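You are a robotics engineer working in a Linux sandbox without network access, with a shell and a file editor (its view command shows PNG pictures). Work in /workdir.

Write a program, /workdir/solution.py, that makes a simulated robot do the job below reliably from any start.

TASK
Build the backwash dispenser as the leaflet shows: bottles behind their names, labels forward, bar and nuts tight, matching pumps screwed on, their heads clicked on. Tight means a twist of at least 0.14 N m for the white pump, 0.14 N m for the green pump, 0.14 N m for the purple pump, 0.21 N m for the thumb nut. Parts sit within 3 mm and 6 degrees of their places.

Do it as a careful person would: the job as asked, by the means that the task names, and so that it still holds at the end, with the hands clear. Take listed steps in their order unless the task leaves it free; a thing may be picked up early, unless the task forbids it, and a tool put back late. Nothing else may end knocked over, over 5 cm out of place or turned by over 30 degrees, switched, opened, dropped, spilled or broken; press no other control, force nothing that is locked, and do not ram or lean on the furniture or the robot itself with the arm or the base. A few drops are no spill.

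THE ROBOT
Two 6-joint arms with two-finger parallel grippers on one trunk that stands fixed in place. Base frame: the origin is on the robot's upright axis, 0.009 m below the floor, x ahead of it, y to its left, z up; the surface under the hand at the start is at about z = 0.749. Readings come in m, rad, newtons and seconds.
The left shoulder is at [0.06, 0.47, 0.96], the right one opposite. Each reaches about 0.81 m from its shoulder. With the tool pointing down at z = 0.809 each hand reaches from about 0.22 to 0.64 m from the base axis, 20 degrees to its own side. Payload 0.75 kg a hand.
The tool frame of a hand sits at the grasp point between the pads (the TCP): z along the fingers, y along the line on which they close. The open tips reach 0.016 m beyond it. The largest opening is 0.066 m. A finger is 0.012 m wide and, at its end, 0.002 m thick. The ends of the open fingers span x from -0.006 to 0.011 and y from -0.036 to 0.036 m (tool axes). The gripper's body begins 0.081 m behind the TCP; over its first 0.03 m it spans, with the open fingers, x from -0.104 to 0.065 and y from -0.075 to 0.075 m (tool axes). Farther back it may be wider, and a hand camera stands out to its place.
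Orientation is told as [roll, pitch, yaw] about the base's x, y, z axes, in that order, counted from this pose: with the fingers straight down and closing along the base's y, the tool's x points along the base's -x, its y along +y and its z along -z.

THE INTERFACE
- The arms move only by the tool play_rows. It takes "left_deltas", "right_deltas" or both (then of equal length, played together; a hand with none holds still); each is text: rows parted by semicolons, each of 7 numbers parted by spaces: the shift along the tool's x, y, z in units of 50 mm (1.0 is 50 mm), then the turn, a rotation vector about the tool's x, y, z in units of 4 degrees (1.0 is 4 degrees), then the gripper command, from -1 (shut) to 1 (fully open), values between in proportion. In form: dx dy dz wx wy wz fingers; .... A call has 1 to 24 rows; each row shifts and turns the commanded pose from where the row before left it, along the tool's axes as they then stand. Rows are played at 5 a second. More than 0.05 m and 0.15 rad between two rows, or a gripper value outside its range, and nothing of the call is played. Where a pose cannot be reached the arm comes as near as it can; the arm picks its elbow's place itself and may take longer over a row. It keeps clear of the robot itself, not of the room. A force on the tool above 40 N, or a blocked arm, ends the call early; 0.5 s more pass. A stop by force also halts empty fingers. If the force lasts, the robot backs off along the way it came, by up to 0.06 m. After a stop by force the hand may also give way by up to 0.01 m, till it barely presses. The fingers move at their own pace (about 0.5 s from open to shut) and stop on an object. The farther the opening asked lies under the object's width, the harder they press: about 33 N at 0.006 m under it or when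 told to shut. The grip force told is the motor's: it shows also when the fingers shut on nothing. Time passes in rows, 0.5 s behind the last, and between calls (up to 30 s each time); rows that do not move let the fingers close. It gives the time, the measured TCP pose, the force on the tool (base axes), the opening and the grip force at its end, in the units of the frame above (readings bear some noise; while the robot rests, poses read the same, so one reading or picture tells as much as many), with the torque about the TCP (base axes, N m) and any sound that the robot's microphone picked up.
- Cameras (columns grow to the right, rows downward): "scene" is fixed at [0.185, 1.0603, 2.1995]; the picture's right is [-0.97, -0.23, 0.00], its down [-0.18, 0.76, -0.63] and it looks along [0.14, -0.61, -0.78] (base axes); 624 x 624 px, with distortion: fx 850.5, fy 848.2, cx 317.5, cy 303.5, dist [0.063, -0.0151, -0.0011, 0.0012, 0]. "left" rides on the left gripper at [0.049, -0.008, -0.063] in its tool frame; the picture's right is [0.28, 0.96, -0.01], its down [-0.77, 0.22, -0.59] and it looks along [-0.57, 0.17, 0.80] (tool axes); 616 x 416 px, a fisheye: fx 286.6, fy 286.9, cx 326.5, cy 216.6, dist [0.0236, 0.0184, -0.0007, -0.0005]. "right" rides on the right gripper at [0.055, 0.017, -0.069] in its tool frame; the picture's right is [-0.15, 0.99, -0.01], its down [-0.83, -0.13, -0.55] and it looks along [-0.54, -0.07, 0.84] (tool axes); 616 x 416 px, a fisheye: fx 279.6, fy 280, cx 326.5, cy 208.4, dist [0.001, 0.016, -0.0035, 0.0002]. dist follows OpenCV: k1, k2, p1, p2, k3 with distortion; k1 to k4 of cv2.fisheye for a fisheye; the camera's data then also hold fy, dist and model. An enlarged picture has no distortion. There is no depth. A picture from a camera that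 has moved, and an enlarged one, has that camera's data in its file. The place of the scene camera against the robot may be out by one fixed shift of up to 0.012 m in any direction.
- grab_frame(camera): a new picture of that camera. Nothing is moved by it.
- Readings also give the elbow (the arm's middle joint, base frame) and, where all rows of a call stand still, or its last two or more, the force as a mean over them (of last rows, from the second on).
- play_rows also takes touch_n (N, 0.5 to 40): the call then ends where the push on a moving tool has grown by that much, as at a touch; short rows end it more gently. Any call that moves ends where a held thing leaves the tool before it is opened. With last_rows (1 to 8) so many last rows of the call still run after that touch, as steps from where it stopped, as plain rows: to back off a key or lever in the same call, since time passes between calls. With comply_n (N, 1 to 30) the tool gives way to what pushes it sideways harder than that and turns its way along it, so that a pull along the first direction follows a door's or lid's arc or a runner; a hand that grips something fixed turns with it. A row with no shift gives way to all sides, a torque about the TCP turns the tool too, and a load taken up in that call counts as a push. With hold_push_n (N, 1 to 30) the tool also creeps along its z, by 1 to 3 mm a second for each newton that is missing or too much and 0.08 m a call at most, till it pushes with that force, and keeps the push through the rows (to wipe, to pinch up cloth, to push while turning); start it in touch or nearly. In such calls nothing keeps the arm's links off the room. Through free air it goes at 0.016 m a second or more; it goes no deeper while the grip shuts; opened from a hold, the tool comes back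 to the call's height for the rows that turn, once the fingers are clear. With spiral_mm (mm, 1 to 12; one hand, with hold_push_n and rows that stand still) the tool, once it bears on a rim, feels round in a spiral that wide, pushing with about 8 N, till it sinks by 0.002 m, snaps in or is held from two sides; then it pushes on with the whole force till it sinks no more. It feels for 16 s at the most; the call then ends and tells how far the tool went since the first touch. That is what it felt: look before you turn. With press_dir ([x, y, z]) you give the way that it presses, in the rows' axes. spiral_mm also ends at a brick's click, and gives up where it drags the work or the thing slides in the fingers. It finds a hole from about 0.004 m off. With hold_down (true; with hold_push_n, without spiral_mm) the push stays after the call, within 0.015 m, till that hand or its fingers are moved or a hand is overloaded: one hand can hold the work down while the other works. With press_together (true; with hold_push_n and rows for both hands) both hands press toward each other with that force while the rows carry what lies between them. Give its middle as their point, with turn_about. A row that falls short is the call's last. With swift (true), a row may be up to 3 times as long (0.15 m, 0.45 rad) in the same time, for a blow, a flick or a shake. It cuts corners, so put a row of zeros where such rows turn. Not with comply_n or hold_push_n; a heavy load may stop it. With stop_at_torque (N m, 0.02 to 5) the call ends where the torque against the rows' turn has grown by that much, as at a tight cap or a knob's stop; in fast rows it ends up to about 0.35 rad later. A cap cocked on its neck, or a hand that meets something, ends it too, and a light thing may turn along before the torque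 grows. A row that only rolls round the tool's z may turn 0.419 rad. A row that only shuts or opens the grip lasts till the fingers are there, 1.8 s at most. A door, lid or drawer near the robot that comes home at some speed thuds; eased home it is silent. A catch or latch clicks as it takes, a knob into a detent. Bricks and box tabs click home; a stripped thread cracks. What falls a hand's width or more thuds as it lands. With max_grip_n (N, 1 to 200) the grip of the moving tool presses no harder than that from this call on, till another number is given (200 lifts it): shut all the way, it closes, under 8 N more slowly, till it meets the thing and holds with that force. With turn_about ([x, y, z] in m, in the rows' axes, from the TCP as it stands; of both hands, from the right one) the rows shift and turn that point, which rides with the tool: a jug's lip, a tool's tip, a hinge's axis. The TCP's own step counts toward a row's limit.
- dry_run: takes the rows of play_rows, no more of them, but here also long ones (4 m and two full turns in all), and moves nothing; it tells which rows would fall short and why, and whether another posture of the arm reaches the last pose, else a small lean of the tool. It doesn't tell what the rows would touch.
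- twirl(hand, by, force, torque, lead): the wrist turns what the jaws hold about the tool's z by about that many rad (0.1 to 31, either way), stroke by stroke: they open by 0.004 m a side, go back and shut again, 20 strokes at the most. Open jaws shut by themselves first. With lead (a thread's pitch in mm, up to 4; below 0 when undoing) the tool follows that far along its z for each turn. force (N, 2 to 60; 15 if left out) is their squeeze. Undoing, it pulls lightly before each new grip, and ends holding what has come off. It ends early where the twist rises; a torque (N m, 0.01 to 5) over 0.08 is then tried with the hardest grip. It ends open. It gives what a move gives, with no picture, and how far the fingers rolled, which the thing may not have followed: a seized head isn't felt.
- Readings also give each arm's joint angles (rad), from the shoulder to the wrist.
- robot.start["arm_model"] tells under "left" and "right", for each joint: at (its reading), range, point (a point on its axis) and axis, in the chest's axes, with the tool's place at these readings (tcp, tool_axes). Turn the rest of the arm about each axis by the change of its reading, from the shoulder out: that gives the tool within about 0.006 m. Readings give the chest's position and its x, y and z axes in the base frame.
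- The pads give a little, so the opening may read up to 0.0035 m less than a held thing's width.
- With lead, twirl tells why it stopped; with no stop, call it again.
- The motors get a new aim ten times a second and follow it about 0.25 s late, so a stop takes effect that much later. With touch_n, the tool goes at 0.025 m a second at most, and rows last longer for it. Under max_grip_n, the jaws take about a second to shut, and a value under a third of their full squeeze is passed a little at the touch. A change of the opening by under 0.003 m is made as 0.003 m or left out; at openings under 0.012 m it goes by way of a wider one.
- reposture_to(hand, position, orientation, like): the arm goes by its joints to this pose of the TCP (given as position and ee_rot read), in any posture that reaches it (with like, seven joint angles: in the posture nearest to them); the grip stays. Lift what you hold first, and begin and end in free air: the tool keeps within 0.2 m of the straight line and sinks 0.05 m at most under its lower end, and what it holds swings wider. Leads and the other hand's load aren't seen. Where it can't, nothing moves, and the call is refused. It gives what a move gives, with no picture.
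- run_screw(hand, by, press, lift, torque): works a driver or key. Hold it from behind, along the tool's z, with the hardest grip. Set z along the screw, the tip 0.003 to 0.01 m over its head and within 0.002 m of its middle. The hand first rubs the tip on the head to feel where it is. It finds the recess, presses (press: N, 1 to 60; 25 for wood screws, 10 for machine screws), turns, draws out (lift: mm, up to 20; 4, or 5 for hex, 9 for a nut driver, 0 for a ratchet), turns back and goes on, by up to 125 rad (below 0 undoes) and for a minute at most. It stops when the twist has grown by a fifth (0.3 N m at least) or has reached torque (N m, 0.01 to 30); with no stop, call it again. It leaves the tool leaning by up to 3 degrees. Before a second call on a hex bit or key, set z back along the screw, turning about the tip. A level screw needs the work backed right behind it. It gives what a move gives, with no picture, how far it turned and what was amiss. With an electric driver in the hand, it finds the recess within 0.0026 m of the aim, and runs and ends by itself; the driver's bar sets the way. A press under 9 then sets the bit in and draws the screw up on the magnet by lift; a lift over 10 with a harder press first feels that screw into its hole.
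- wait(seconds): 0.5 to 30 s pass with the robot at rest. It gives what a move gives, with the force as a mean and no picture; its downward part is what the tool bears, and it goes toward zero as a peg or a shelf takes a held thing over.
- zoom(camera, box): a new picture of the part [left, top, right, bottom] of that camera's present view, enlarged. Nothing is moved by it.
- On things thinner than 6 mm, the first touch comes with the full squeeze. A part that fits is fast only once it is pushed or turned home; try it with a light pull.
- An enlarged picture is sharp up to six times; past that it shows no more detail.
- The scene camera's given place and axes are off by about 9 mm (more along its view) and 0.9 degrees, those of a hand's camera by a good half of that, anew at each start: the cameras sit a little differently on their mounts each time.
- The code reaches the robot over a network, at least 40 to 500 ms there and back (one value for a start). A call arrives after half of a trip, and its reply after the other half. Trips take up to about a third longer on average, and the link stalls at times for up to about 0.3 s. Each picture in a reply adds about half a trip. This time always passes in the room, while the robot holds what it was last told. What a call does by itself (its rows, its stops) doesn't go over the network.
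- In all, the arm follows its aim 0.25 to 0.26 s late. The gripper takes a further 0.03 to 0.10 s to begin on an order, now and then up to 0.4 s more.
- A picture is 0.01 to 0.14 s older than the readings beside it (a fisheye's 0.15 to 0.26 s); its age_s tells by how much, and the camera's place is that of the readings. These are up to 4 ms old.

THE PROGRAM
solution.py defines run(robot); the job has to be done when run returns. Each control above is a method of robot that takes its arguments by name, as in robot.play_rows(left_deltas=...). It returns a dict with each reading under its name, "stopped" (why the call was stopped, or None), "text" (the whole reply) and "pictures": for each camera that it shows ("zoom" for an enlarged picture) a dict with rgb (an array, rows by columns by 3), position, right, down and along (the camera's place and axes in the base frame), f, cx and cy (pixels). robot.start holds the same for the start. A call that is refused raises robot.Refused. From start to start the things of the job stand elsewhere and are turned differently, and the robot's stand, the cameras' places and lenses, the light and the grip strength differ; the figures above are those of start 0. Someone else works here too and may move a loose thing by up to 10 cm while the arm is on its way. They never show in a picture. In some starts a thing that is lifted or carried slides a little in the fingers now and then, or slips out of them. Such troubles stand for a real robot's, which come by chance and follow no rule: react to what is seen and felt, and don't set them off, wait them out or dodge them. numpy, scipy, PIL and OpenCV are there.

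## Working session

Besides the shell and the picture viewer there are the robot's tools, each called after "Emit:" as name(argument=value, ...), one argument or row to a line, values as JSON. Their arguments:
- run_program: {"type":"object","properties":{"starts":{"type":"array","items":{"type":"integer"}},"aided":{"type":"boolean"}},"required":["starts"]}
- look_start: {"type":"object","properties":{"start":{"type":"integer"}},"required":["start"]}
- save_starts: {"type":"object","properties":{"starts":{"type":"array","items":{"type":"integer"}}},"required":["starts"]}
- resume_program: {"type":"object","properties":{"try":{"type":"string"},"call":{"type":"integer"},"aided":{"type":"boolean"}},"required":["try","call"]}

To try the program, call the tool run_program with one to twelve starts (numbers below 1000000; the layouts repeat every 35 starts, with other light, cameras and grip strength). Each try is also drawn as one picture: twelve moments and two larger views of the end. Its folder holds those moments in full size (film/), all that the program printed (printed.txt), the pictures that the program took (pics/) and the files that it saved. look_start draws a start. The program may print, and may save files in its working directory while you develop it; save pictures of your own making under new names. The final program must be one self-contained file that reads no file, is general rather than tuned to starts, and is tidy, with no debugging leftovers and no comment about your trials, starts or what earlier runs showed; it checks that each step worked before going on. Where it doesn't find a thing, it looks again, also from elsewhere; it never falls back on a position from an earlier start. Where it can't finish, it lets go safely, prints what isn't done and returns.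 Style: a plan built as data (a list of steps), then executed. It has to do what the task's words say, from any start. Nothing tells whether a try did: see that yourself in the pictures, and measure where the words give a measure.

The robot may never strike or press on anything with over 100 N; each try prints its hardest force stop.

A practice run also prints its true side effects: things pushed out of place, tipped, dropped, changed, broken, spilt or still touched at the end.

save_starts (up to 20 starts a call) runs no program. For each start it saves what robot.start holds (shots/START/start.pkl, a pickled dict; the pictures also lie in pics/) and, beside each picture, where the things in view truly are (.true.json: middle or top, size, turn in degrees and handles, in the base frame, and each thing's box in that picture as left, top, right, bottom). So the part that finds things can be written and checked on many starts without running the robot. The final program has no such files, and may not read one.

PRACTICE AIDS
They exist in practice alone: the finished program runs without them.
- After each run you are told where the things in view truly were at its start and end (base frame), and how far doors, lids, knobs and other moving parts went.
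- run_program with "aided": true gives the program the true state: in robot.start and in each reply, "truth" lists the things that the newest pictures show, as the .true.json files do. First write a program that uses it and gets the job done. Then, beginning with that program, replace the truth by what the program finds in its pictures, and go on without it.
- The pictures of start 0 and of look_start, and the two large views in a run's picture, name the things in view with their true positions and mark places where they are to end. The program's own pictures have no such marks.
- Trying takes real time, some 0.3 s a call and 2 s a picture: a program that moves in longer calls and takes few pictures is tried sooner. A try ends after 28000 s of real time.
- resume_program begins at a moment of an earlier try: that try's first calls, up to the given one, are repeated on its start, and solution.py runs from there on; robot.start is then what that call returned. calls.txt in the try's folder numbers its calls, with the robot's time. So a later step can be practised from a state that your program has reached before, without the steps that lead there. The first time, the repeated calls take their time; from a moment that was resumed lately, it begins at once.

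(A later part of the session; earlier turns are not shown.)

```bash
cd /workdir; cat src/e_fit.py src/f_bench.py
```

```text
# ---------------------------------------------------------------- fitting shapes to pictures

FAINT = 0.02  # the step in log brightness per pixel that counts as half an edge
DRAWS = np.random.default_rng(0).standard_normal((1500, 7))
DRAWS[0] = 0


def outline(thing, view, others):
    """The thing's visible edge points: pixels, normals, and how its shift, turn and size move them across the edge."""
    local = thing.shape.edges(thing.inner(view.eye))
    points = thing.outer(local)
    seen = view.sees(points, [thing, *others])
    points = points[seen]
    pixels = view.project(points)
    along = unit(view.project(thing.outer(local + 1e-4 * thing.shape.tangents)[seen]) - pixels)
    normals = along[:, ::-1] * [1, -1]
    depth = (points - view.eye) @ view.pose[:3, 2]
    slope = np.c_[normals * view.f, -np.sum(normals * (pixels - view.centre), 1)] @ view.pose[:3, :3].T / depth[:, None]
    lever = points - thing.pose[:3, 3]
    return pixels, normals, np.c_[slope, np.cross(lever, slope), np.sum(lever * slope, 1)]


def edge_profiles(view, pixels, normals, reach):
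    """The strength of edges that run square to each normal, at whole pixels from -reach to reach."""
    offsets = np.arange(-reach - 1, reach + 2)
    grid = pixels[:, None, None] + normals[:, None, None] * offsets[:, None, None] \
        + (normals[:, ::-1] * [1, -1])[:, None, None] * np.array([-1, 1])[:, None]
    values = sample(view.log, grid)
    middle = values[:, :, 0] + values[:, :, 1]
    across, along = norm(middle[:, 2:] - middle[:, :-2]) / 4, norm(values[:, 1:-1, 0] - values[:, 1:-1, 1]) / 2
    return np.maximum(across - along, 0)


def nearest_edges(view, pixels, normals, reach):
    """How far along each normal the likeliest edge lies, and how clear it is (0 to 1)."""
    strength = edge_profiles(view, pixels, normals, reach + 1)
    before, middle, after = strength[:, :-2], strength[:, 1:-1], strength[:, 2:]
    offsets = np.arange(-reach, reach + 1)
    merit = np.sqrt(middle) * ((middle >= before) & (middle > after)) * np.exp(-(offsets / (reach + 1)) ** 2)
    at = np.arange(len(pixels)), merit.argmax(1)
    fine = 0.5 * (after[at] - before[at]) / np.maximum(2 * middle[at] - before[at] - after[at], 1e-6)
    clear = middle[at] ** 2 / (middle[at] ** 2 + FAINT ** 2) * (merit[at] > 0)
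    return offsets[at[1]] + np.clip(fine, -0.5, 0.5), clear


def leeway(across, height, yaw=0.0, tilt=0.0, size=0.0):
    return np.diag([across, across, height, tilt, tilt, yaw, size])


def fit(thing, views, spread, others=()):
    """Move the thing, within about spread, to where its edges lie on those in the views.

    Gives the share of its visible edges that the views bear out.
    """
    pose, size = thing.pose, thing.size
    others = [other for other in others if other is not thing and norm(other.pose[:3, 3] - pose[:3, 3]) < 0.3]

    def outlines(amounts):
        change = spread @ amounts
        thing.pose, thing.size = nudged(pose, change[:6]), size * (1 + change[6])
        found = [(view, *outline(thing, view, others)) for view in views]
        return [entry for entry in found if len(entry[1]) >= 12]

    amounts = np.zeros(7)
    found = outlines(amounts)
    views = [entry[0] for entry in found]
    if not views:
        return 0.0
    every = sum(len(entry[1]) for entry in found) // 300 + 1
    effect = np.vstack([entry[3][::every] for entry in found]) @ spread
    doubt = np.median(norm(effect))
    reach = int(np.clip(4 * doubt, 6, 80))
    profiles = np.vstack([edge_profiles(v, pixels[::every], normals[::every], reach) for v, pixels, normals, _ in found])
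    profiles = profiles / (profiles + 2 * FAINT)
    votes = np.concatenate([np.full(len(entry[1][::every]), sum(norm(v.eye - entry[0].eye) < 0.001 for v in views) ** -0.7)
                            for entry in found])
    votes = votes / votes.sum()
    trials, scatter = 1.3 * DRAWS, np.eye(7)
    for _ in range(6):
        merit = ndimage.gaussian_filter1d(profiles, max(0.25 * np.median(norm(effect @ scatter)), 0.5), axis=1)
        columns = np.clip(trials @ effect.T + reach + 0.5, 0, 2 * reach).astype(int)
        best = trials[np.argsort(0.001 * np.sum(trials ** 2, 1) - merit[np.arange(len(merit)), columns] @ votes)[:20]]
        scatter = 0.6 * np.linalg.cholesky(np.cov(best.T) + 1e-4 * np.eye(7))
        trials = np.repeat(best, len(DRAWS) // 20, axis=0) + DRAWS @ scatter.T
    amounts = best[0]
    support = 0.0
    for width in (0.0012, 0.0008, 0.0006, 0.0005, 0.0005):
        normal, pull, borne, expected = np.eye(7), -amounts, 0.0, 1e-9
        for view, pixels, normals, effect in outlines(amounts):
            detail = np.median(norm(effect[:, :3]))
            offset, clear = nearest_edges(view, pixels, normals, 2 + int(width * detail))
            noise = 0.5 + 0.25 * width * detail
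            weight = clear / (1 + (offset / noise) ** 2) / (1.5 * noise) ** 2
            effect = effect @ spread
            normal, pull = normal + effect.T * weight @ effect, pull + effect.T @ (weight * offset)
            borne += detail * np.sum(clear * np.exp(-(offset / (2 * noise)) ** 2))
            expected += detail * len(clear)
        amounts, support = amounts + np.linalg.solve(normal, pull), borne / expected
    outlines(amounts)
    return support


class Overhead:
    """The edges of several views, laid over one another on level planes. They agree where an edge has that height."""

    CELL = 0.002
    CORNER = np.array([0.1, -0.72])
    CELLS = (384, 720)

    def __init__(self, views):
        self.views, self.spectra = views, {}
        self.places = self.CORNER + self.CELL * np.stack(np.indices(self.CELLS), -1)

    def flat(self, view, z):
        """The view's picture on the plane at height z, and how much it counts in each cell."""
        to_camera = view.pose[:3, :3].T @ np.c_[[0, self.CELL, 0], [self.CELL, 0, 0], [*self.CORNER, z] - view.eye]
        warp = np.array([[view.f, 0, view.centre[0]], [0, view.f, view.centre[1]], [0, 0, 1]]) @ to_camera
        image, free = (cv2.warpPerspective(image, warp, self.CELLS[::-1], flags=cv2.WARP_INVERSE_MAP | cv2.INTER_LINEAR,
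                                           borderMode=cv2.BORDER_REPLICATE) for image in (view.log, view.free))
        way = np.insert(self.places[4::8, 4::8], 2, z, axis=-1) - view.eye
        detail = np.clip(0.001 * view.f * -way[..., 2] / norm(way) ** 2, 0, 1) * (way @ view.pose[:3, 2] > 0.02)
        return image, free * cv2.resize(np.float32(detail ** 2), self.CELLS[::-1])

    def edges(self, z):
        """For each cell a complex number: its size is the edge's clearness, its angle twice the edge's direction."""
        total, weights = np.zeros(self.CELLS, np.complex64), 0.3
        for view in self.views:
            image, weight = self.flat(view, z)
            gx, gy = (cv2.Sobel(image, -1, *order, scale=1 / 8) for order in ((0, 1), (1, 0)))
            xx, yy, xy = (cv2.transform(product, np.ones((1, 3))) for product in (gx * gx, gy * gy, gx * gy))
            share = weight / (xx + yy + (2 * FAINT) ** 2)
            total.real += (yy - xx) * share
            total.imag -= 2 * xy * share
            weights = weights + weight
        return total / weights

    def candidates(self, kind, foot, size, count):
        """The likeliest upright poses of a kind of thing whose foot is at that height."""
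        shape, period = KINDS[kind].shape, KINDS[kind].period
        points = shape.edges(10 * UP)
        on_top = (np.abs(shape.tangents[:, 2]) < 0.1) & (points[:, 2] > 0.005) & ~shape.hides(points, 10 * UP, -0.001)
        heights, counts = np.unique(shape.points[on_top, 2], return_counts=True)
        heights = heights[counts > 0.4 * counts.max()]
        for height in heights:
            z = round(foot + height * size, 3)
            if z not in self.spectra:
                self.spectra[z] = fft.fft2(self.edges(z))
        radius = norm(shape.points[np.isin(shape.points[:, 2], heights), :2]).max()
        best, best_yaw = np.zeros(self.CELLS, np.float32), np.zeros(self.CELLS)
        for yaw in np.arange(0, period + 1e-6, 0.005 / radius):
            spectrum = 0
            for height in heights:
                level = on_top & (shape.points[:, 2] == height)
                cells = np.round(points[level] @ rot_z(yaw).T * size / self.CELL).astype(int)
                stencil = np.zeros(self.CELLS, np.complex64)
                np.add.at(stencil, tuple(cells.T[:2]), (shape.tangents[level] @ rot_z(yaw).T @ [1, 1j, 0]) ** 2)
                spectrum = spectrum + self.spectra[round(foot + height * size, 3)] * fft.fft2(stencil).conj()
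            score = fft.ifft2(spectrum).real
            best_yaw[score > best] = yaw
            best = np.maximum(best, score)
        peaks = sorted(zip(*np.nonzero((best == ndimage.maximum_filter(best, 13)) & (best > 0.2 * best.max()))),
                       key=lambda cell: -best[cell])
        return [frame([*self.places[cell], foot], rot_z(best_yaw[cell])) for cell in peaks[:count]]


# ---------------------------------------------------------------- what stands on the table

GREENNESS = {"white": 0.0, "green": 0.16, "purple": -0.22}
PAINTED_RING = {"bottle": (19, 92), "pump": (11, 17.2), "head": (7, 21.1)}  # radius and height, mm
BORNE_OUT = 0.42  # the least share of a thing's edges that has to show


def greenness(points, views, things):
    """How much greener than grey the points look, or None where no view shows them."""
    values = [sample(view.log, view.project(points))[view.sees(points, things)] @ [-0.5, 1, -0.5] for view in views]
    values = np.concatenate(values)
    return np.median(values) if len(values) else None


def colour_of(thing, views, others):
    if thing.kind not in PAINTED_RING:
        return None
    ring = Shape().circle(0, *PAINTED_RING[thing.kind], 12).points
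    value = greenness(thing.outer(ring), views, [thing, *others]) or 0.0
    return min(GREENNESS, key=lambda colour: abs(GREENNESS[colour] - value))


def lettering(bottle, views, others):
    """How much print shows on each side of a bottle, from the front round to its left. NaN for a side not seen."""
    across, up = np.meshgrid(np.arange(-16, 17), np.arange(46, 76))
    face = np.stack([across, np.full(up.shape, -26), up], -1).reshape(-1, 3) / 1000
    amounts = np.full(4, np.nan)
    for side in range(4):
        points = bottle.outer(face @ rot_z(side * np.pi / 2).T)
        normal = bottle.pose[:3, :3] @ heading((side - 1) * np.pi / 2)
        readings = []
        for view in views:
            way = view.eye - points.mean(0)
            detail = view.f * (way @ normal) / (way @ way)
            seen = view.sees(points, others) if detail > 250 and unit(way) @ normal > 0.15 else [False]
            if np.mean(seen) > 0.7:
                patch = sample(view.log, view.project(points)).mean(-1).reshape(up.shape)
                fine = np.abs(patch - cv2.GaussianBlur(patch, (0, 0), 2.5)).ravel()
                readings.append((detail, np.percentile(fine[seen], 65)))
        if readings:
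            amounts[side] = np.median([amount for _, amount in sorted(readings)[-3:]])
    return amounts


def face_label_forward(bottle, views, others):
    """Turn the bottle's frame so that its front is the labelled side. False if the views leave that open."""
    amounts = lettering(bottle, views, [other for other in others if other is not bottle])
    side = np.argmax(np.nan_to_num(amounts, nan=0.016))
    bottle.pose = bottle.pose @ frame(axes=rot_z(side * np.pi / 2))
    return amounts[side] > 0.016 or np.isnan(amounts).sum() == 1


class Bench:
    """The table and all that is known to stand on it."""

    def __init__(self):
        self.height, self.size = 0.74, 1.0
        self.edges = np.zeros((0, 3))  # a place (x, y, 1) times a row is its distance in from an edge of the table
        robot_plate = Shape().box([-300, -600, 812], [190, 600, 842])
        self.things = [Thing("robot's plate", frame(), 1.0, robot_plate)]

    def all(self, kind):
        return [thing for thing in self.things if thing.kind == kind]

    def one(self, kind, colour=None):
        return next(thing for thing in self.all(kind) if thing.colour == colour)

    def but(self, *things):
        return [thing for thing in self.things if thing not in things]

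    def in_from_edge(self, points):
        return np.min(points[..., :2] @ self.edges[:, :2].T + self.edges[:, 2], -1)

    def search(self, overhead, kind, others, doubt=0.003, size_doubt=0.0):
        """All things of a kind that show clear of the others, the best seen first."""
        foot = self.height + KINDS[kind].waits_at * self.size / 1000
        found = []
        for pose in overhead.candidates(kind, foot, self.size, 3 if kind in ("base", "bar") else 20):
            thing = Thing(kind, pose, self.size)
            if all(other.distance(thing.outer([[0, 0, 0.01]]))[0] > 0.006 for other in others):
                for share in (1.0, 0.3):
                    spread = leeway(doubt, doubt, 0.04 if KINDS[kind].period else 0.0, size=size_doubt)
                    support = fit(thing, overhead.views, share * spread, others)
                    if support < 0.5 * BORNE_OUT:
                        break
                thing.support = support
                found.append((support, thing))
        things = []
        for support, thing in sorted(found, key=lambda entry: -entry[0]):
            if support > BORNE_OUT and all(other.distance(thing.outer([[0, 0, 0.01]]))[0] > 0.006 for other in things):
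                thing.colour = colour_of(thing, overhead.views, others)
                things.append(thing)
        return things

    def find_things(self, overhead):
        for kind, colours in [("base", [None]), ("bottle", GREENNESS), ("bar", [None]), ("pump", GREENNESS),
                              ("head", GREENNESS), ("nut", [None, None])]:
            found = self.search(overhead, kind, self.things, *((0.008, 0.05) if kind == "base" else ()))
            for colour in colours:
                thing = next((thing for thing in found if thing.colour == colour and thing not in self.things), None)
                if thing is None:
                    raise Failed(f"no {colour + ' ' if colour else ''}{kind} is to be seen")
                self.things.append(thing)
            if kind == "base":
                self.height, self.size = thing.pose[2, 3], thing.size
            if kind == "bar":
                self.things.append(Thing("rest", thing.at(0, 0, -12), self.size, Shape().rod(0, 58, 0, 10)))
            if kind == "pump":
                feet = np.array([pump.at(0, 0, -100)[:3, 3] for pump in self.all("pump")])
                pose = frame(feet.mean(0), rot_z(bearing(feet[0] - feet[1])))
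                shape = Shape().box([-95, -22, 0], [95, 22, 99]).box([-95, -30, 0], [95, 30, 8])
                self.things.append(Thing("stand", pose, self.size, shape))

    def find_leaflet(self, points):
        """The leaflet bears most of the feature points: it is the slab that they span."""
        points = points[(points[:, 2] > self.height + 0.02) & (norm(points[:, :2]) < 1.2)]
        near = np.ones(len(points), bool)
        for limit in (0.1, 0.03, 0.01, 0.005):
            middle = np.median(points[near], 0)
            axes = np.linalg.svd(unit(points[near] - middle), full_matrices=False)[2]
            near = np.abs((points - middle) @ axes[2]) < limit
        normal = axes[2] * -np.sign(axes[2, 0])
        across = unit(np.cross(UP, normal))
        pose = frame(middle, np.c_[across, np.cross(normal, across), normal])
        low, high = np.percentile(apply(inverse(pose), points[near]) * 1000, [0.5, 99.5], axis=0)
        self.things.append(Thing("leaflet", pose, 1.0, Shape().box(low - [25, 200, 120], high + [25, 25, 0])))

    def find_edges(self, overhead):
        """The near edge and the sides of the table: the clearest long lines that have all things behind them."""
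        edges = overhead.edges(self.height) * (overhead.places[..., 0] > 0.2)  # not the robot's own plate
        feet = np.array([thing.pose[:3, 3] for thing in self.things if thing.kind in KINDS])

        def clearest(angles, span):
            lines = [(angle, offset) for angle in angles
                     for offset in np.min(feet @ heading(angle)) - np.arange(0.02, 0.45, 0.002)]
            middle = np.array([0.45, 0.0, 0.0])
            places = np.array([middle + (offset - middle @ heading(angle)) * heading(angle)
                               + np.linspace(-span, span, 100)[:, None] * heading(angle + np.pi / 2) for angle, offset in lines])
            cells = (places[..., :2] - Overhead.CORNER)[..., ::-1] / Overhead.CELL
            along = np.float32(np.pad((edges * -np.exp(-2j * np.mean(angles))).real, ((0, 1), (1, 1))))
            angle, offset = lines[np.argmax(sample(along, cells + [1, 0]).mean(1))]
            self.edges = np.vstack([self.edges, [np.cos(angle), np.sin(angle), -offset]])
            return angle

        inward = clearest(np.arange(-0.25, 0.25, 0.004), 0.5)
        for side in (-1, 1):
            clearest(inward + side * np.pi / 2 + np.array([-0.01, 0, 0.01]), 0.2)

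    def lean(self):
        """The turn about the table's middle that makes it level, going by the feet of the things on it."""
        feet = np.array([thing.at(0, 0, -KINDS[thing.kind].waits_at)[:3, 3] for thing in self.things
                         if thing.kind in ("base", "bottle", "pump", "head", "nut")])
        middle = feet.mean(0)
        slope = np.linalg.lstsq((feet - middle)[:, :2], (feet - middle)[:, 2], rcond=None)[0]
        return frame(middle, rot([-slope[1], slope[0], 0])) @ frame(-middle), middle[2]
```

```bash
cd /workdir; cat src/g_plan.py; cat dev/common.py dev/survey.py
```

```text
# ---------------------------------------------------------------- choosing grips, places and ways

# In millimetres: height of the pads' middle on the thing, how far the tips reach past it, width of the thing there,
# opening to come with, free rise that it needs over its seat. In radians: greatest lean of the tool,
# direction of the fingers' flat side on the thing and how far that may be off.
Grip = namedtuple("Grip", "height depth width opening rise lean facing sector")
GRIPS = {
    "bottle": Grip(108, 8, 22.3, 46, 42, 0.7, 0, np.pi),
    "bar": Grip(3.5, 5, 41.2, 60, 45, 0.4, 0, 0.01),
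    "nut": Grip(8.5, 5.5, 25.2, 40, 28, 0.8, 0, np.pi),
    "pump": Grip(9.5, 7, 30.3, 44, 95, 1.1, 0, np.pi),
    "head": Grip(15, 9, 22.5, 40, 26, 0.7, np.pi / 2, 0.7),
}
YAWS, LEANS = np.arange(48) * np.pi / 24, np.arange(12) / 10
ATTITUDES = np.array([[tool_pose([0, 0, 0], yaw, lean) for yaw in YAWS] for lean in LEANS])
TURNED = (np.arange(len(YAWS))[:, None] + np.arange(len(YAWS))) % len(YAWS)
PAD = 0.003  # the middle of the finger tips, along the tool's x
HOVER = 0.03
Leg = namedtuple("Leg", "arm grip goal cost")  # grip: the tool's pose in the thing's frame


def hand_balls(opening):
    """Balls that wrap the hand: middles in the tool's frame, and radii."""
    balls = [(3 + x * (6 + 23 * back), side * (500 * opening + 2 + y * 22 * back), 16 - 66 * back, 1 + 6 * back)
             for back in (0, 0.15, 0.35, 0.65, 1) for x, y in ((-1, 0.3), (0, 1), (1, 0.3)) for side in (-1, 1)]
    balls += [(x, y, -85, 20) for x in (-12, 12) for y in range(-60, 61, 30)]
    balls += [(55, y, -77, 17) for y in (-10, 10)] + [(x, 0, -117, 34) for x in (-95, -50, 25)]
    balls += [(0, 0, z, 48) for z in (-125, -165, -205)]
    return np.array(balls) / 1000


def clearance(poses, balls, things, table):
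    """The least room between the balls, carried to each of the poses, and the things or the table."""
    middles = poses[..., None, :3, 3] + balls[:, :3] @ np.swapaxes(poses[..., :3, :3], -1, -2)
    distances = middles[..., 2] - table
    for thing in things:
        distances = np.minimum(distances, thing.distance(middles))
    return np.min(distances - balls[:, 3], -1)


def grips_on(thing):
    """The tool's pose in the thing's frame, for each lean and yaw."""
    grip = GRIPS[thing.kind]
    return frame([0, 0, grip.height * thing.size / 1000]) @ ATTITUDES @ frame([-PAD, 0, -grip.depth / 1000])


def grip_costs(rig, thing, pose, rise, obstacles=None):
    """How ill each grip (arm, lean, yaw) suits the thing at pose. Without obstacles, only the reach counts."""
    grip, tools = GRIPS[thing.kind], pose @ grips_on(thing)
    raised = frame(UP * rise) @ tools
    costs = np.array([0.7 * arm.strain(tools) + 0.3 * arm.strain(raised) for arm in rig.arms])
    off = np.abs(wrap(YAWS - grip.facing, np.pi))
    costs += np.where(off <= grip.sector, 0.2 * (off / grip.sector) ** 2 * (grip.sector < 1), np.inf)
    costs += np.where(LEANS <= grip.lean, LEANS ** 2, np.inf)[:, None]
    usable = np.isfinite(costs).any(0)
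    if obstacles is not None:
        way = np.array([frame(UP * height) for height in (0.005, min(rise, HOVER))])[:, None] @ tools[usable]
        room = clearance(way, hand_balls(grip.opening * thing.size / 1000), obstacles, rig.bench.height).min(0)
        costs[:, usable] += np.where(room > 0, np.maximum(1 - room / 0.008, 0), np.inf)
    return costs


def cheapest_legs(first, second):
    """For each turn of the thing on its way, the least cost of one grip that serves both ends."""
    return (first[:, :, None] + second[:, :, TURNED]).min((0, 1, 3))


def best_leg(rig, thing, first, second, goal, turn):
    costs = first + second[:, :, TURNED[turn]]
    hand, lean, yaw = np.unravel_index(costs.argmin(), costs.shape)
    return Leg(rig.arms[hand], grips_on(thing)[lean, yaw], goal @ frame(axes=rot_z(YAWS[turn])), costs.min())


def seat_rise(thing):
    return GRIPS[thing.kind].rise * thing.size / 1000


def pick_costs(rig, thing):
    return grip_costs(rig, thing, thing.pose, seat_rise(thing) if thing.kind == "pump" else HOVER, rig.bench.but(thing))


def direct_leg(rig, thing, seat):
    """The best single grip that takes the thing from where it is to its seat."""
    first, last = pick_costs(rig, thing), grip_costs(rig, thing, seat, seat_rise(thing), rig.bench.but(thing))
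    return best_leg(rig, thing, first, last, seat, 0 if KINDS[thing.kind].period else cheapest_legs(first, last).argmin())


class Floor:
    """A map of the table in which each cell tells, bit by bit, which things are near. The last bit is the table's edge."""

    CELL = 0.004
    CORNER = np.array([0.0, -0.8])

    def __init__(self, bench, margins, edge_margin):
        places = self.CORNER + self.CELL * np.stack(np.indices((240, 400)), -1)
        self.bits = ((bench.in_from_edge(places) < edge_margin) | (places[..., 0] < 0.22)) << len(margins)
        for bit, (thing, margin) in enumerate(margins.items()):
            for height in (0.005, 0.016):
                self.bits |= (thing.distance(np.insert(places, 2, bench.height + height, -1)) < margin) << bit

    def under(self, points):
        """The bits that any point in each set of points has."""
        cells = np.clip((points[..., :2] - self.CORNER) / self.CELL + 0.5, 0, np.array(self.bits.shape) - 1).astype(int)
        return np.bitwise_or.reduce(self.bits[cells[..., 0], cells[..., 1]], -1)


def footprint(thing):
    """Points some 2 cm apart that cover the thing as seen from above, in its own frame."""
    points = thing.shape.edges(10 * UP) * [thing.size, thing.size, 0]
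    points = points[np.argsort(-norm(points))]
    return points[np.unique(np.round(points / 0.022), axis=0, return_index=True)[1]]


def staging_leg(rig, thing, seat, keep_clear=()):
    """The best way to a free place on the table from which one grip takes the thing to its seat."""
    bench = rig.bench
    others = bench.but(thing)
    small = thing.kind in ("nut", "head")
    margins = {other: 0.06 if small and other.kind in ("base", "bottle", "stand", "leaflet") else 0.025 for other in others}
    margins.update({ghost: 0.03 for ghost in keep_clear})
    margins.update({ghost: 0.07 for ghost in keep_clear[-1:] if small})
    floor = Floor(bench, margins, 0.015)
    first, last = pick_costs(rig, thing), grip_costs(rig, thing, seat, seat_rise(thing), None if keep_clear else others)
    if not KINDS[thing.kind].period:
        last = np.broadcast_to(last.min(2, keepdims=True), last.shape)
    outlines = np.array([footprint(thing) @ rot_z(yaw).T for yaw in YAWS])

    def rated(place, obstacles=None):
        free = floor.under(place + outlines) == 0
        if not free.any():
            return np.inf, None
        middle = grip_costs(rig, thing, frame(place), HOVER, obstacles)
        costs = np.where(free, cheapest_legs(first, middle) + np.minimum(cheapest_legs(last, middle), 20), np.inf)
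        way = norm(place - thing.pose[:3, 3]) + norm(place - seat[:3, 3])
        return costs.min() + way, best_leg(rig, thing, first, middle, frame(place), costs.argmin())

    places = [np.array([x, y, bench.height]) for x in np.arange(0.27, 0.63, 0.025) for y in np.arange(-0.55, 0.56, 0.025)]
    places.sort(key=lambda place: rated(place)[0])
    for first_place in range(0, 60, 6):
        cost, leg = min((rated(place, others) for place in places[first_place:first_place + 6]), key=lambda entry: entry[0])
        if np.isfinite(cost):
            return leg._replace(cost=cost)
    return Leg(None, None, None, np.inf)


STATIONS = np.array([-POST, -PITCH, 0, PITCH, POST]) / (2 * POST) + 0.5  # from one post to the other
MOVING_PRICE = {"nut": 0.8, "head": 0.8, "bottle": 1.2, "bar": 3.0}
Pull = namedtuple("Pull", "end start goal")  # which post, from where to where


def base_faults(rig, posts):
    """For each pair of post places, by how much it misses what the arms need, and what it costs them."""
    stations = posts[:, None, 0] + STATIONS[:, None] * (posts[:, None, 1] - posts[:, None, 0])
    reach = {arm: arm.distance(stations) for arm in rig.arms}
    upright = np.minimum(*reach.values())
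    along = 0.075 * unit(posts[:, 1] - posts[:, 0])
    pump_arm, bottle_arm, bar_arm = (rig.nearest_arm(rig.bench.all(kind)[0].pose[:3, 3]) for kind in ("pump", "bottle", "bar"))
    bar_wrist = np.minimum(bar_arm.distance(stations[:, 2] + along), bar_arm.distance(stations[:, 2] - along))
    missing = np.maximum(upright - 0.552, 0).sum(1) + np.maximum(reach[pump_arm][:, 1:4] - 0.655, 0).sum(1)
    cost = 12 * np.maximum(upright - 0.52, 0).sum(1) + np.clip((bar_wrist - 0.54) / 0.03, 0, 1) * 4 \
        + np.clip((reach[pump_arm] - 0.62) / 0.07, 0, 1).sum(1) * 1.5 \
        + np.clip((reach[bottle_arm][:, 1:4] - 0.63) / 0.05, 0, 1).sum(1) * 1.5
    return missing, cost


def towed(posts, ends, shifts):
    """Both posts along pulls on one of them. The other post trails like a trailer's axle."""
    which = np.arange(len(posts))
    head, tail = posts[which, ends] @ [1, 1j], posts[which, 1 - ends] @ [1, 1j]
    shift = (shifts @ [1, 1j])[:, None] * np.linspace(0.125, 1, 8)
    length = np.abs(head - tail)[:, None]
    slant = 2 * np.arctan(np.tan(np.angle((head - tail)[:, None] / shift) / 2) * np.exp(-np.abs(shift) / length))
    head = head[:, None] + shift
    pair = np.stack([head, head - length * np.exp(1j * (np.angle(shift) + slant))], -1)
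    pair = np.where(ends[:, None, None] == 0, pair, pair[..., ::-1])
    return np.stack([pair.real, pair.imag], -1)


def can_tow(arm, starts, shifts):
    """Roughly, whether the arm can hold a post all along each pull without pushing it out of the fingers."""
    ends = np.stack([starts, starts + shifts])
    out, way = unit(ends.mean(0) - arm.shoulder[:2]), unit(shifts)
    out = unit(out - np.maximum(np.sum(out * way, -1), 0)[:, None] * way)
    return (arm.distance(ends).max(0) < 0.555) | (arm.distance(ends - 0.12 * out).max(0) < 0.56)


def base_between(base, posts):
    return Thing("base", frame([*posts.mean(0), base.pose[2, 3]], rot_z(bearing(posts[1] - posts[0]))), base.size)


def plan_pulls(rig, chance):
    """Pulls that bring the base where each nut and pump can be turned from straight above.

    Gives the pulls, the things that are in their way, and the base along that way.
    """
    bench, base = rig.bench, rig.bench.one("base")
    posts = base.outer([[-POST / 1000, 0, 0], [POST / 1000, 0, 0]])[None, :, :2]
    rim = footprint(base)
    here = np.vstack([apply(base.pose, rim + UP * height) for height in (0.005, 0.016)])
    others = [thing for thing in bench.but(base) if thing.kind != "pump"]
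    margins = {thing: min(0.02, thing.distance(here).min() - 0.004) for thing in others}
    on_the_way = Floor(bench, margins, min(0.003, bench.in_from_edge(here).min() - 0.004))
    at_the_end = Floor(bench, {t: 0.055 if t.kind in ("nut", "head") else m for t, m in margins.items()}, 0.0)
    prices = np.array([MOVING_PRICE.get(thing.kind, 1000) for thing in others] + [1000])

    def touched(floor, pairs):
        along = unit(pairs[..., 1, :] - pairs[..., 0, :])
        axes = np.stack([along, along[..., ::-1] * [-1, 1]], -2)
        return floor.under((pairs.mean(-2, keepdims=True) + rim[:, :2] @ axes).reshape(len(pairs), -1, 2))

    def price(bits):
        return (bits[:, None] >> np.arange(len(prices)) & 1) @ prices

    spent, bits, stories, best = np.zeros(1), np.zeros(1, int), [()], (500, None, None)
    for _ in range(6):
        missing, cost = base_faults(rig, posts)
        in_the_way = bits | touched(at_the_end, posts)
        total = spent + cost + price(in_the_way) + 1000 * (missing > 0)
        if total.min() < best[0]:
            best = total.min(), stories[total.argmin()], in_the_way[total.argmin()]
        promise = spent + 0.5 * cost + price(bits) + 12 * missing
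        order = [k for k in np.argsort(promise) if spent[k] + price(bits[k:k + 1])[0] + 1 < best[0]]
        if not order:
            break
        distinct = np.sort(np.unique(np.round(posts[order] / 0.035), axis=0, return_index=True)[1])[:150]
        parents = chance.choice(np.array(order)[distinct], 24000)
        ends = chance.integers(2, size=len(parents))
        shifts = unit(chance.normal(size=(len(parents), 2))) * (0.012 + 0.29 * chance.random((len(parents), 1)) ** 1.5)
        starts = posts[parents, ends]
        held = np.any([can_tow(arm, starts, shifts) for arm in rig.arms], axis=0)
        steady = np.sum(shifts * unit(posts[parents, 1 - ends] - starts), -1) < 0.09
        parents, ends, shifts, starts = (values[held & steady] for values in (parents, ends, shifts, starts))
        ways = towed(posts[parents], ends, shifts)
        posts, spent, bits = ways[:, -1], spent[parents] + 1 + 3 * norm(shifts), bits[parents] | touched(on_the_way, ways)
        stories = [stories[parent] + ((Pull(end, start, start + shift), way),)
                   for parent, end, start, shift, way in zip(parents, ends, starts, shifts, ways)]
    _, story, in_the_way = best
    if story is None:
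        raise Failed("there is no way to draw the base within reach")
    ghosts = [base] + [base_between(base, pair) for _, way in story for pair in way]
    return [pull for pull, _ in story], [thing for bit, thing in enumerate(others) if in_the_way >> bit & 1], ghosts


import pickle,os,re,time
np.set_printoptions(precision=1,suppress=True,linewidth=200)
def start_no(): return int(re.search(r'start(\d+)',os.getcwd()).group(1))
def setup(robot):
    for c in HANDS+('scene',):
        if c not in robot.start['pictures']: robot.start['pictures'][c]=robot.grab_frame(camera=c)['pictures'][c]
    arms={h:Arm(robot,h) for h in HANDS}; cams={h:Camera(robot,h,arms.get(h)) for h in HANDS+('scene',)}
    f='/workdir/cache/cal%d.pkl'%start_no()
    if os.path.exists(f):
        E=pickle.load(open(f,'rb'))
        for h in HANDS: arms[h].errors=E[h]; arms[h].told_mount=E[h+'m']
        cams['scene'].errors=E['scene']
        if robot.start['t']<.5:
            for h in ('right','left'): arms[h].swing([rest_posture(arms[h])])
    else:
        (P,c,e),views=calibrate(arms,cams); print('calib',c,e)
        pickle.dump({h:arms[h].errors for h in HANDS}|{h+'m':arms[h].told_mount for h in HANDS}|{'scene':cams['scene'].errors},open(f,'wb'))
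    return arms,cams
TR={}
def truth(robot,cam='scene'):
    T=robot.grab_frame(camera=cam)['truth']; T=T['things'] if isinstance(T,dict) else T
    seen=set()
    for t in T:
        n=t['name']
        if n in seen: n+='2'
        seen.add(n); TR[n]=t
    return TR
def show(robot,*names,cam='scene'):
    T=truth(robot,cam)
    for n in names: t=T[n]; print('   T',n,t['centre'],t['yaw'],t['tilt'],t['foot_top_z'])
def rep(a,tag=''):
    r=a.reply; txt=r['text']
    print(tag,'t%.0f'%r['t'],a.pose[:3,3]*1e3,'F',a.force,'M',np.array(r[a.hand+'_wrist_torque'])*100,'w%.1f'%(a.width*1e3),'g',r[a.hand+'_grasp_force'],r['stopped'],r.get('sound',''))
def tpose(t):
    return frame(t['centre'][:2]+[t['foot_top_z'][0]],rot_z(np.radians(t['yaw'])))
def least_lean(a,p,yaw,up=.05):
    for lean in np.arange(0,1.1,.03):
        G=tool_pose(p,yaw,lean)
        if a.solve(shifted(G,UP*up+.008*heading(a.outward(p)))) is not None: return lean
def goto(a,G,h=1.0):
    def high(P):
        for back in np.arange(0,.3,.01):
            Q=shifted(P,-back*heading(a.outward(P[:3,3]))); Q[2,3]=max(h,Q[2,3]); q=a.solve(Q)
            if q is not None: return q
    return a.swing([high(a.pose),high(G),a.solve(G)])
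OUT=[]
def keep(n,v,**k): OUT.append((n,dict(rgb=v.rgb,f=v.f,centre=v.centre,pose=v.pose,tool=getattr(v,'tool',None),opening=getattr(v,'opening',0),**k))); return v
BALL=np.vstack([np.eye(3),-np.eye(3)])
def best_grip(a,A,Bs,h,yaws=np.arange(0,6.28,.05),up=(.04,.05)):
    """grip pose in the thing's frame"""
    for lean in np.arange(0,1,.05):
        c=[]
        for B in Bs:
          for y in yaws:
            g=tool_pose([0,0,h],y,lean)@frame([-.003,0,-.008])
            qs=[a.solve(shifted(P@g,UP*u+.008*heading(a.outward(P[:3,3])))) for P,u in zip((A,B),up)]
            if all(q is not None for q in qs): c.append((sum(q[5]**2 for q in qs),y,g,B))
        if c: c=min(c,key=lambda c:c[0]); print('lean %.2f yaw %.2f'%(lean,c[1])); return c[2:]
def pick(a,G,w=.05,up=.04):
    a.fingers=2*w/.066-1
    goto(a,shifted(G,UP*up),1.0); a.settle(shifted(G,UP*.025),.0015,.004); a.line(G,pace=.01); ok=a.settle(G,.001,.0015); rep(a,'at %s'%ok); a.set_opening(0); rep(a,'grip'); a.line(shifted(G,UP*up),pace=.01); rep(a,'up')
def held(robot,a,n): 
    t=truth(robot,a.hand)[n]; print('   held',t['centre'],t['yaw'],t['tilt'],apply(inverse(a.pose),t['centre'])*1e3)
def funnel(a,G,hs=(.03,.02,.013,.008,.005,.003,.0015,0),v=True):
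    out=[]
    for h in hs:
        a.line(shifted(G,UP*h),pace=.008); e=gap(shifted(G,UP*h),a.pose)*1e3; out.append('%.1f/%.1f/%.0f'%(norm(e[:2]),e[2],norm(e[3:])))
    if v: print('   funnel',*out)
def txt(r): return ' | '.join(l for l in r['text'].split('\n') if not re.match(r'(left|right)[_ ]|chest|t:',l))
def funnel(a,G,hs=(.03,.02,.013,.008,.005,.0025,0),v=True):
    out=[]; last=a.pose
    for h in hs:
        N=shifted(G,UP*h); e=gap(a.pose,last); k=1 if norm(e[:3])>.004 else .5
        a.line(nudged(N,-e*(1-k)),pace=.008); last=N; e=gap(N,a.pose)*1e3; out.append('%.1f/%.1f/%.0f'%(norm(e[:2]),e[2],norm(e[3:])))
    if v: print('   funnel',*out)
SURVEY_STOPS=[(0.30,0.45,-0.15),(0.52,0.44,0.1),(0.47,0.18,0.1),(0.31,0.12,-0.15)]
def run(robot):
    arms={h:Arm(robot,h) for h in HANDS}; cams={h:Camera(robot,h,arms.get(h)) for h in HANDS+('scene',)}
    t0=time.process_time()
    (P,c,e),views=calibrate(arms,cams); t1=time.process_time()
    n=len(views); T={}
    def tr(cam):
        x=robot.grab_frame(camera=cam)['truth']; x=x['things'] if isinstance(x,dict) else x
        for t in x: T[(t['name'],tuple(t['centre']))]=t
    tr('scene')
    for x in(.34,.56):
        for y in(-.33,0,.33):
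            views.append(cams['scene'].look(np.array([x,y,.78])+BALL*[.17,.2,.05]))
    for h,a in arms.items():
        for x,y,l in SURVEY_STOPS:
            q=a.solve(tool_pose([x,SIDE[h]*y,1.03],0,l))
            if q is None: print('no',h,x,y); continue
            a.swing([q]); views.append(cams[h].wide())
            if y>.44: tr(h)
        a.swing([rest_posture(a)])
    D=dict(P=P,n=n,truth=list(T.values()),errors={h:arms[h].errors for h in HANDS},views=[dict(name=v.camera.name,jpg=cv2.imencode('.jpg',v.rgb,[1,96,cv2.IMWRITE_JPEG_SAMPLING_FACTOR,cv2.IMWRITE_JPEG_SAMPLING_FACTOR_444])[1],f=v.f,centre=v.centre,pose=v.pose,tool=getattr(v,'tool',None),opening=getattr(v,'opening',0)) for v in views])
    pickle.dump(D,open('/workdir/cache/survey%d.pkl'%(start_no()%35),'wb'))
    pickle.dump({h:arms[h].errors for h in HANDS}|{h+'m':arms[h].told_mount for h in HANDS}|{'scene':cams['scene'].errors},open('/workdir/cache/cal%d.pkl'%start_no(),'wb'))
    print('e%.2f'%e,'min',c.min(),'scene',c[-2:],len(T),'cpu%.0f'%(t1-t0))
```

```bash
cd /workdir; ls; ls exp cache runs v; cat exp/sv.py exp/fake.py; cat dev/e1.py dev/e2.py; cat tools_truth.py mont.py
```

```text
__pycache__
build.sh
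cache
dev
exp
mont.py
pics
runs
shots
solution.py
src
start0
tools_truth.py
v
cache:
bench0.pkl
bench1.pkl
bench10.pkl
bench12.pkl
bench13.pkl
bench2.pkl
bench3.pkl
bench4.pkl
bench5.pkl
bench6.pkl
bench8.pkl
bench9.pkl
cal35.pkl
cal36.pkl
cal37.pkl
cal38.pkl
cal39.pkl
cal40.pkl
cal41.pkl
cal43.pkl
cal44.pkl
cal45.pkl
cal47.pkl
cal48.pkl
cal7.pkl
survey0.pkl
survey1.pkl
survey10.pkl
survey12.pkl
survey13.pkl
survey2.pkl
survey3.pkl
survey4.pkl
survey5.pkl
survey6.pkl
survey8.pkl
survey9.pkl

exp:
common.py
fake.py
fit.py
fit2.py
layouts.py
sfm.py
shapefit.py
sv.py

runs:
003_start0
004_start0
005_start0
005_start12
005_start29
006_start0
007_start0
007_start29
008_start7
009_start7
010_start7
011_start7
012_start7
013_start7
014_start7
015_start7
016_start7
017_start7
018_start7
019_start7
020_start7
021_start7
022_start7
023_start0
023_start12
023_start7
024_start7
025_start7
026_start3
026_start7
027_start3
027_start7
028_start7
029_start3
029_start7
030_start35
030_start36
030_start37
030_start38
030_start39
030_start40
030_start41
030_start43
030_start44
030_start45
030_start47
030_start48
031_start36
031_start44

v:
a.png
import glob
exec(''.join(open(f).read() for f in sorted(glob.glob('/workdir/src/[a-z]_*.py'))))
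import pickle,sys,time; sys.path.insert(0,'/workdir')
from mont import mont
np.set_printoptions(precision=2,suppress=True,linewidth=200)
def mkview(d):
    v=View.__new__(View); v.__dict__.update(d); v.eye=v.pose[:3,3]
    if 'jpg' in d: v.rgb=cv2.imdecode(d['jpg'],1)
    return v
def load(n):
    D=pickle.load(open('/workdir/cache/survey%d.pkl'%n,'rb')); T={}
    for t in D['truth']: T[t['name']+('2' if t['name'] in T else '')]=t
    return [mkview(v) for v in D['views']],T,D['P']
LAY=sorted(int(f.split('survey')[-1][:-4]) for f in glob.glob('/workdir/cache/survey*.pkl'))
def bgr(rgb,g=.8): return np.ascontiguousarray((255*(rgb[...,::-1]/255.)**g).astype(np.uint8))
def tthings(T):
    s=T['dispenser base']['size'][0]/.310; out={}
    for n,t in T.items():
        k='head' if 'head' in n else None if 'stand' in n or 'rest' in n or 'leaflet' in n else [k for k in KINDS if k in n][0]
        if not k: continue
        P=frame(t['centre'][:2]+[t['foot_top_z'][0]],rot_z(np.radians(t['yaw'])))
        if k=='head': P=P@frame([0,.0112*s,0])
        if k=='pump': P[2,3]=t['foot_top_z'][1]-.0342*s
        out[n]=Thing(k,P,s)
    return out
def overlay(v,things,crop=None,size=400):
    im=bgr(v.rgb); im[v.free==0]//=2; im[v.free==0,1]+=40
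    pts=np.vstack([outline(t,v,[o for o in things if o is not t])[0] for t in things]); o=np.zeros(2); k=size/im.shape[0]
    if crop is not None:
        p=v.project(crop.outer(crop.shape.points)); h=(p.max(0)-p.min(0)).max()*.6; o=(p.max(0)+p.min(0))/2-h; k=size/2/h
    im=cv2.warpAffine(im,np.array([[k,0,-o[0]*k],[0,k,-o[1]*k]]),(size,size),flags=cv2.INTER_CUBIC)
    for x in (pts-o)*k: cv2.circle(im,tuple((x*16).astype(int)),18,(0,0,255),-1,cv2.LINE_AA,4)
    return im
exec(open('exp/sv.py').read())
from tools_truth import truth as truth0
class FR: pass
class FRig:
    def nearest_arm(self,p): return min(self.arms,key=lambda a:a.distance(p))
def fake(n):
    r=FR(); r.start=pickle.load(open(f'shots/{n}/start.pkl','rb')); rig=FRig(); rig.arms=[Arm(r,h) for h in HANDS]
    f=f'cache/bench{n}.pkl'; B=rig.bench=Bench()
    if n in LAY:
        if not os.path.exists(f):
            V,T,P=load(n); B.find_leaflet(P); O=Overhead(V[-14:]); B.find_things(O); B.find_edges(O); L=B.one('leaflet'); pickle.dump((B.edges,L.pose,L.shape.boxes),open(f,'wb')); B=rig.bench=Bench()
        B.edges,P,bx=pickle.load(open(f,'rb')); sh=Shape(); sh.boxes=bx; B.things.append(Thing('leaflet',P,1,sh))
    T={}
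    for t in (load(n)[1].values() if n in LAY else truth0(n)): T[t['name']+('2' if t['name'] in T else '')]=t
    for nm,t in tthings(T).items():
        t.colour=next((c for c in GREENNESS if c in nm),None); B.things.append(t)
    b=B.one('base'); B.height,B.size=b.pose[2,3],b.size
    B.things.append(Thing('rest',B.one('bar').at(0,0,-12),B.size,Shape().rod(0,58,0,10)))
    feet=np.array([p.at(0,0,-100)[:3,3] for p in B.all('pump')]); B.things.append(Thing('stand',frame(feet.mean(0),rot_z(bearing(feet[0]-feet[1]))),B.size,Shape().box([-95,-22,0],[95,22,99]).box([-95,-30,0],[95,30,8])))
    if n not in LAY:
        x=min(t.outer(t.shape.points)[:,0].min() for t in B.things if t.kind in KINDS)-.03; B.edges=np.array([[1,0,-x],[0,1,.57],[0,-1,.57]])
        if 'leaflet' in T: t=T['leaflet']; B.things.append(Thing('leaflet',frame(t['centre'],rot_z(np.radians(t['yaw']))),1,Shape().box(-500*np.array(t['size']),np.array(t['size'])*[500,500,-300])))
        else: B.things.append(Thing('leaflet',frame(),1,Shape().box([720,-200,700],[900,250,800])))
    return rig
import os
K=270
def px(p): return (int((0.6-p[1])*K),int((0.8-p[0])*K))
def plot(rig,ghosts=(),label=''):
    im=np.full((int(.65*K),int(1.2*K),3),235,np.uint8); B=rig.bench
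    g=np.stack(np.indices(im.shape[:2]),-1); pl=np.array([.8,.6])-g/K; im[B.in_from_edge(pl)<0]=170
    for y in(.47,-.47): cv2.circle(im,px((.06,y)),int(.552*K),(200,200,120),1)
    for t in B.things:
        col={'green':(0,160,0),'purple':(160,0,160),'white':(255,160,100)}.get(t.colour,{'stand':(0,120,200),'rest':(0,120,200),'bar':(110,110,110),'leaflet':(0,200,255)}.get(t.kind,(0,0,0)))
        for h in(.005,.016): im[t.distance(np.insert(pl,2,B.height+h,-1))<.001]=col
    for i,b in enumerate(ghosts):
        if i%4==0 or i==len(ghosts)-1: cv2.polylines(im,[np.array([px(p) for p in b.outer(np.array([[1,1,0],[1,-1,0],[-1,-1,0],[-1,1,0]])*[.155,.042,0])])],True,(0,0,255) if i==len(ghosts)-1 else (150,150,255),2 if i==len(ghosts)-1 else 1)
    cv2.putText(im,label,(3,12),0,.4,(0,0,0)); im[-1]=0; im[:,-1]=0
    return im
def run(robot):
    arms,cams=setup(robot); L=[]
    for h in HANDS:
      a=arms[h]
      for r in (.33,.54):
        p=a.shoulder+heading(-SIDE[h]*.8)*r; p[2]=.97
        a.swing([a.solve(tool_pose([.4,SIDE[h]*.3,1.05],0)),a.solve(tool_pose(p,-SIDE[h]*.8))])
        for j,d in ((1,.012),(2,.008),(0,.004),(4,.006)):
            tot=0; q0=a.q.copy(); out=[]
            for s in [-1]*6+[1]*7:
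                a.command([np.eye(6)[j]*s*d],pressing=True,rest=2); tot+=s*d
                J=a.chain.jacobian(a.q)[1]; w=np.r_[a.force,a.reply[h+'_wrist_torque']]
                out.append((tot-(a.q[j]-q0[j]),(J.T@w)[j],a.force[2]))
            out=np.array(out); L.append(out); k=np.polyfit(out[:,0],out[:,1],1)
            print(h,r,j,'k %.1f res(mrad) %.1f'%(k[0],1e3*np.std(out[:,1]-np.polyval(k,out[:,0]))/abs(k[0])),'play %.1f'%(np.ptp(out[:,0])*1e3),'tau %.2f %.2f'%(out[:,1].min(),out[:,1].max()))
            if j==1 and h=='right': print(out[:,0]*1e3,out[:,1]*10,out[:,2])
      a.swing([a.solve(tool_pose([.4,SIDE[h]*.3,1.05],0)),rest_posture(a)])
def run(robot):
    arms={h:Arm(robot,h) for h in HANDS}; log=[]
    a=arms['right']; a.swing([rest_posture(a)]); a.stick[1:3]=.022,.0078
    for r,z,l in((.57,.88,0),(.5,.88,0),(.545,.92,0),(.64,.87,.6),(.42,.86,0),(.3,.93,0)):
        G=tool_pose(np.array([.06,-.47,z])+heading(-.9)*r,-.9+(l==0)*1,l)
        a.swing([a.solve(tool_pose([.3,-.85,1.03],-.9)),a.solve(shifted(G,UP*.04))]); o=[]
        for i,h in enumerate((.025,.012,.005,.002,.002,.002,-.002,.003,.002,.002,-.002,.003,.002,.002,-.002)):
            N=shifted(G,UP*h)
            a.step(N) if i<2 else a.nudge(gap(a.pose,N)[:3]*[.8,.8,1])
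            e=gap(N,a.pose)*1e3; o.append('%.1f/%.1f/%.0f'%(norm(e[:2]),e[2],norm(e[3:])))
        print(r,*o)
import json,glob
def truth(s):
    out={}
    for c in ('scene','right','left'):
        for t in json.load(open(f'/workdir/shots/{s}/pics/000_{c}.true.json'))['things']:
            out[(t['name'],tuple(t['centre']))]=t
    return list(out.values())
if __name__=='__main__':
    import collections
    by=collections.defaultdict(list)
    for s in range(35):
        for t in truth(s): by[t['name']].append((s,t))
    for n in ['dispenser base','locking bar','pump stand','white shampoo bottle']:
        print(n)
        for s,t in by[n]: print(s,t['centre'],t['size'],t['yaw'],t['tilt'],t['foot_top_z'])
    print(by.keys())
    import numpy as np
    for n,l in by.items():
        c=np.array([t['centre'] for s,t in l]); z=np.array([t['size'] for s,t in l])
        print(n,len(l),c.min(0),c.max(0),z.min(0),z.max(0),set(t['tilt'] for s,t in l))
import sys,cv2,numpy as np
def mont(files,out,cols=3,w=None):
    ims=[cv2.imread(f) if isinstance(f,str) else f for f in files]
    if w: ims=[cv2.resize(i,(w,int(i.shape[0]*w/i.shape[1])),interpolation=cv2.INTER_AREA) for i in ims]
    H=max(i.shape[0] for i in ims);W=max(i.shape[1] for i in ims)
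    rows=(len(ims)+cols-1)//cols
    M=np.zeros((rows*H,cols*W,3),np.uint8)
    for k,i in enumerate(ims):
        y,x=(k//cols)*H,(k%cols)*W
        M[y:y+i.shape[0],x:x+i.shape[1]]=i
        if isinstance(files[k],str):
            cv2.putText(M,'/'.join(files[k].split('/')[-3:]).replace('/pics','')[-34:],(x+4,y+14),0,0.45,(0,255,255),1)
    cv2.imwrite(out,M)
if __name__=='__main__':
    out,cols,w=sys.argv[1],int(sys.argv[2]),int(sys.argv[3])
    mont(sys.argv[4:],out,cols,w or None)
```

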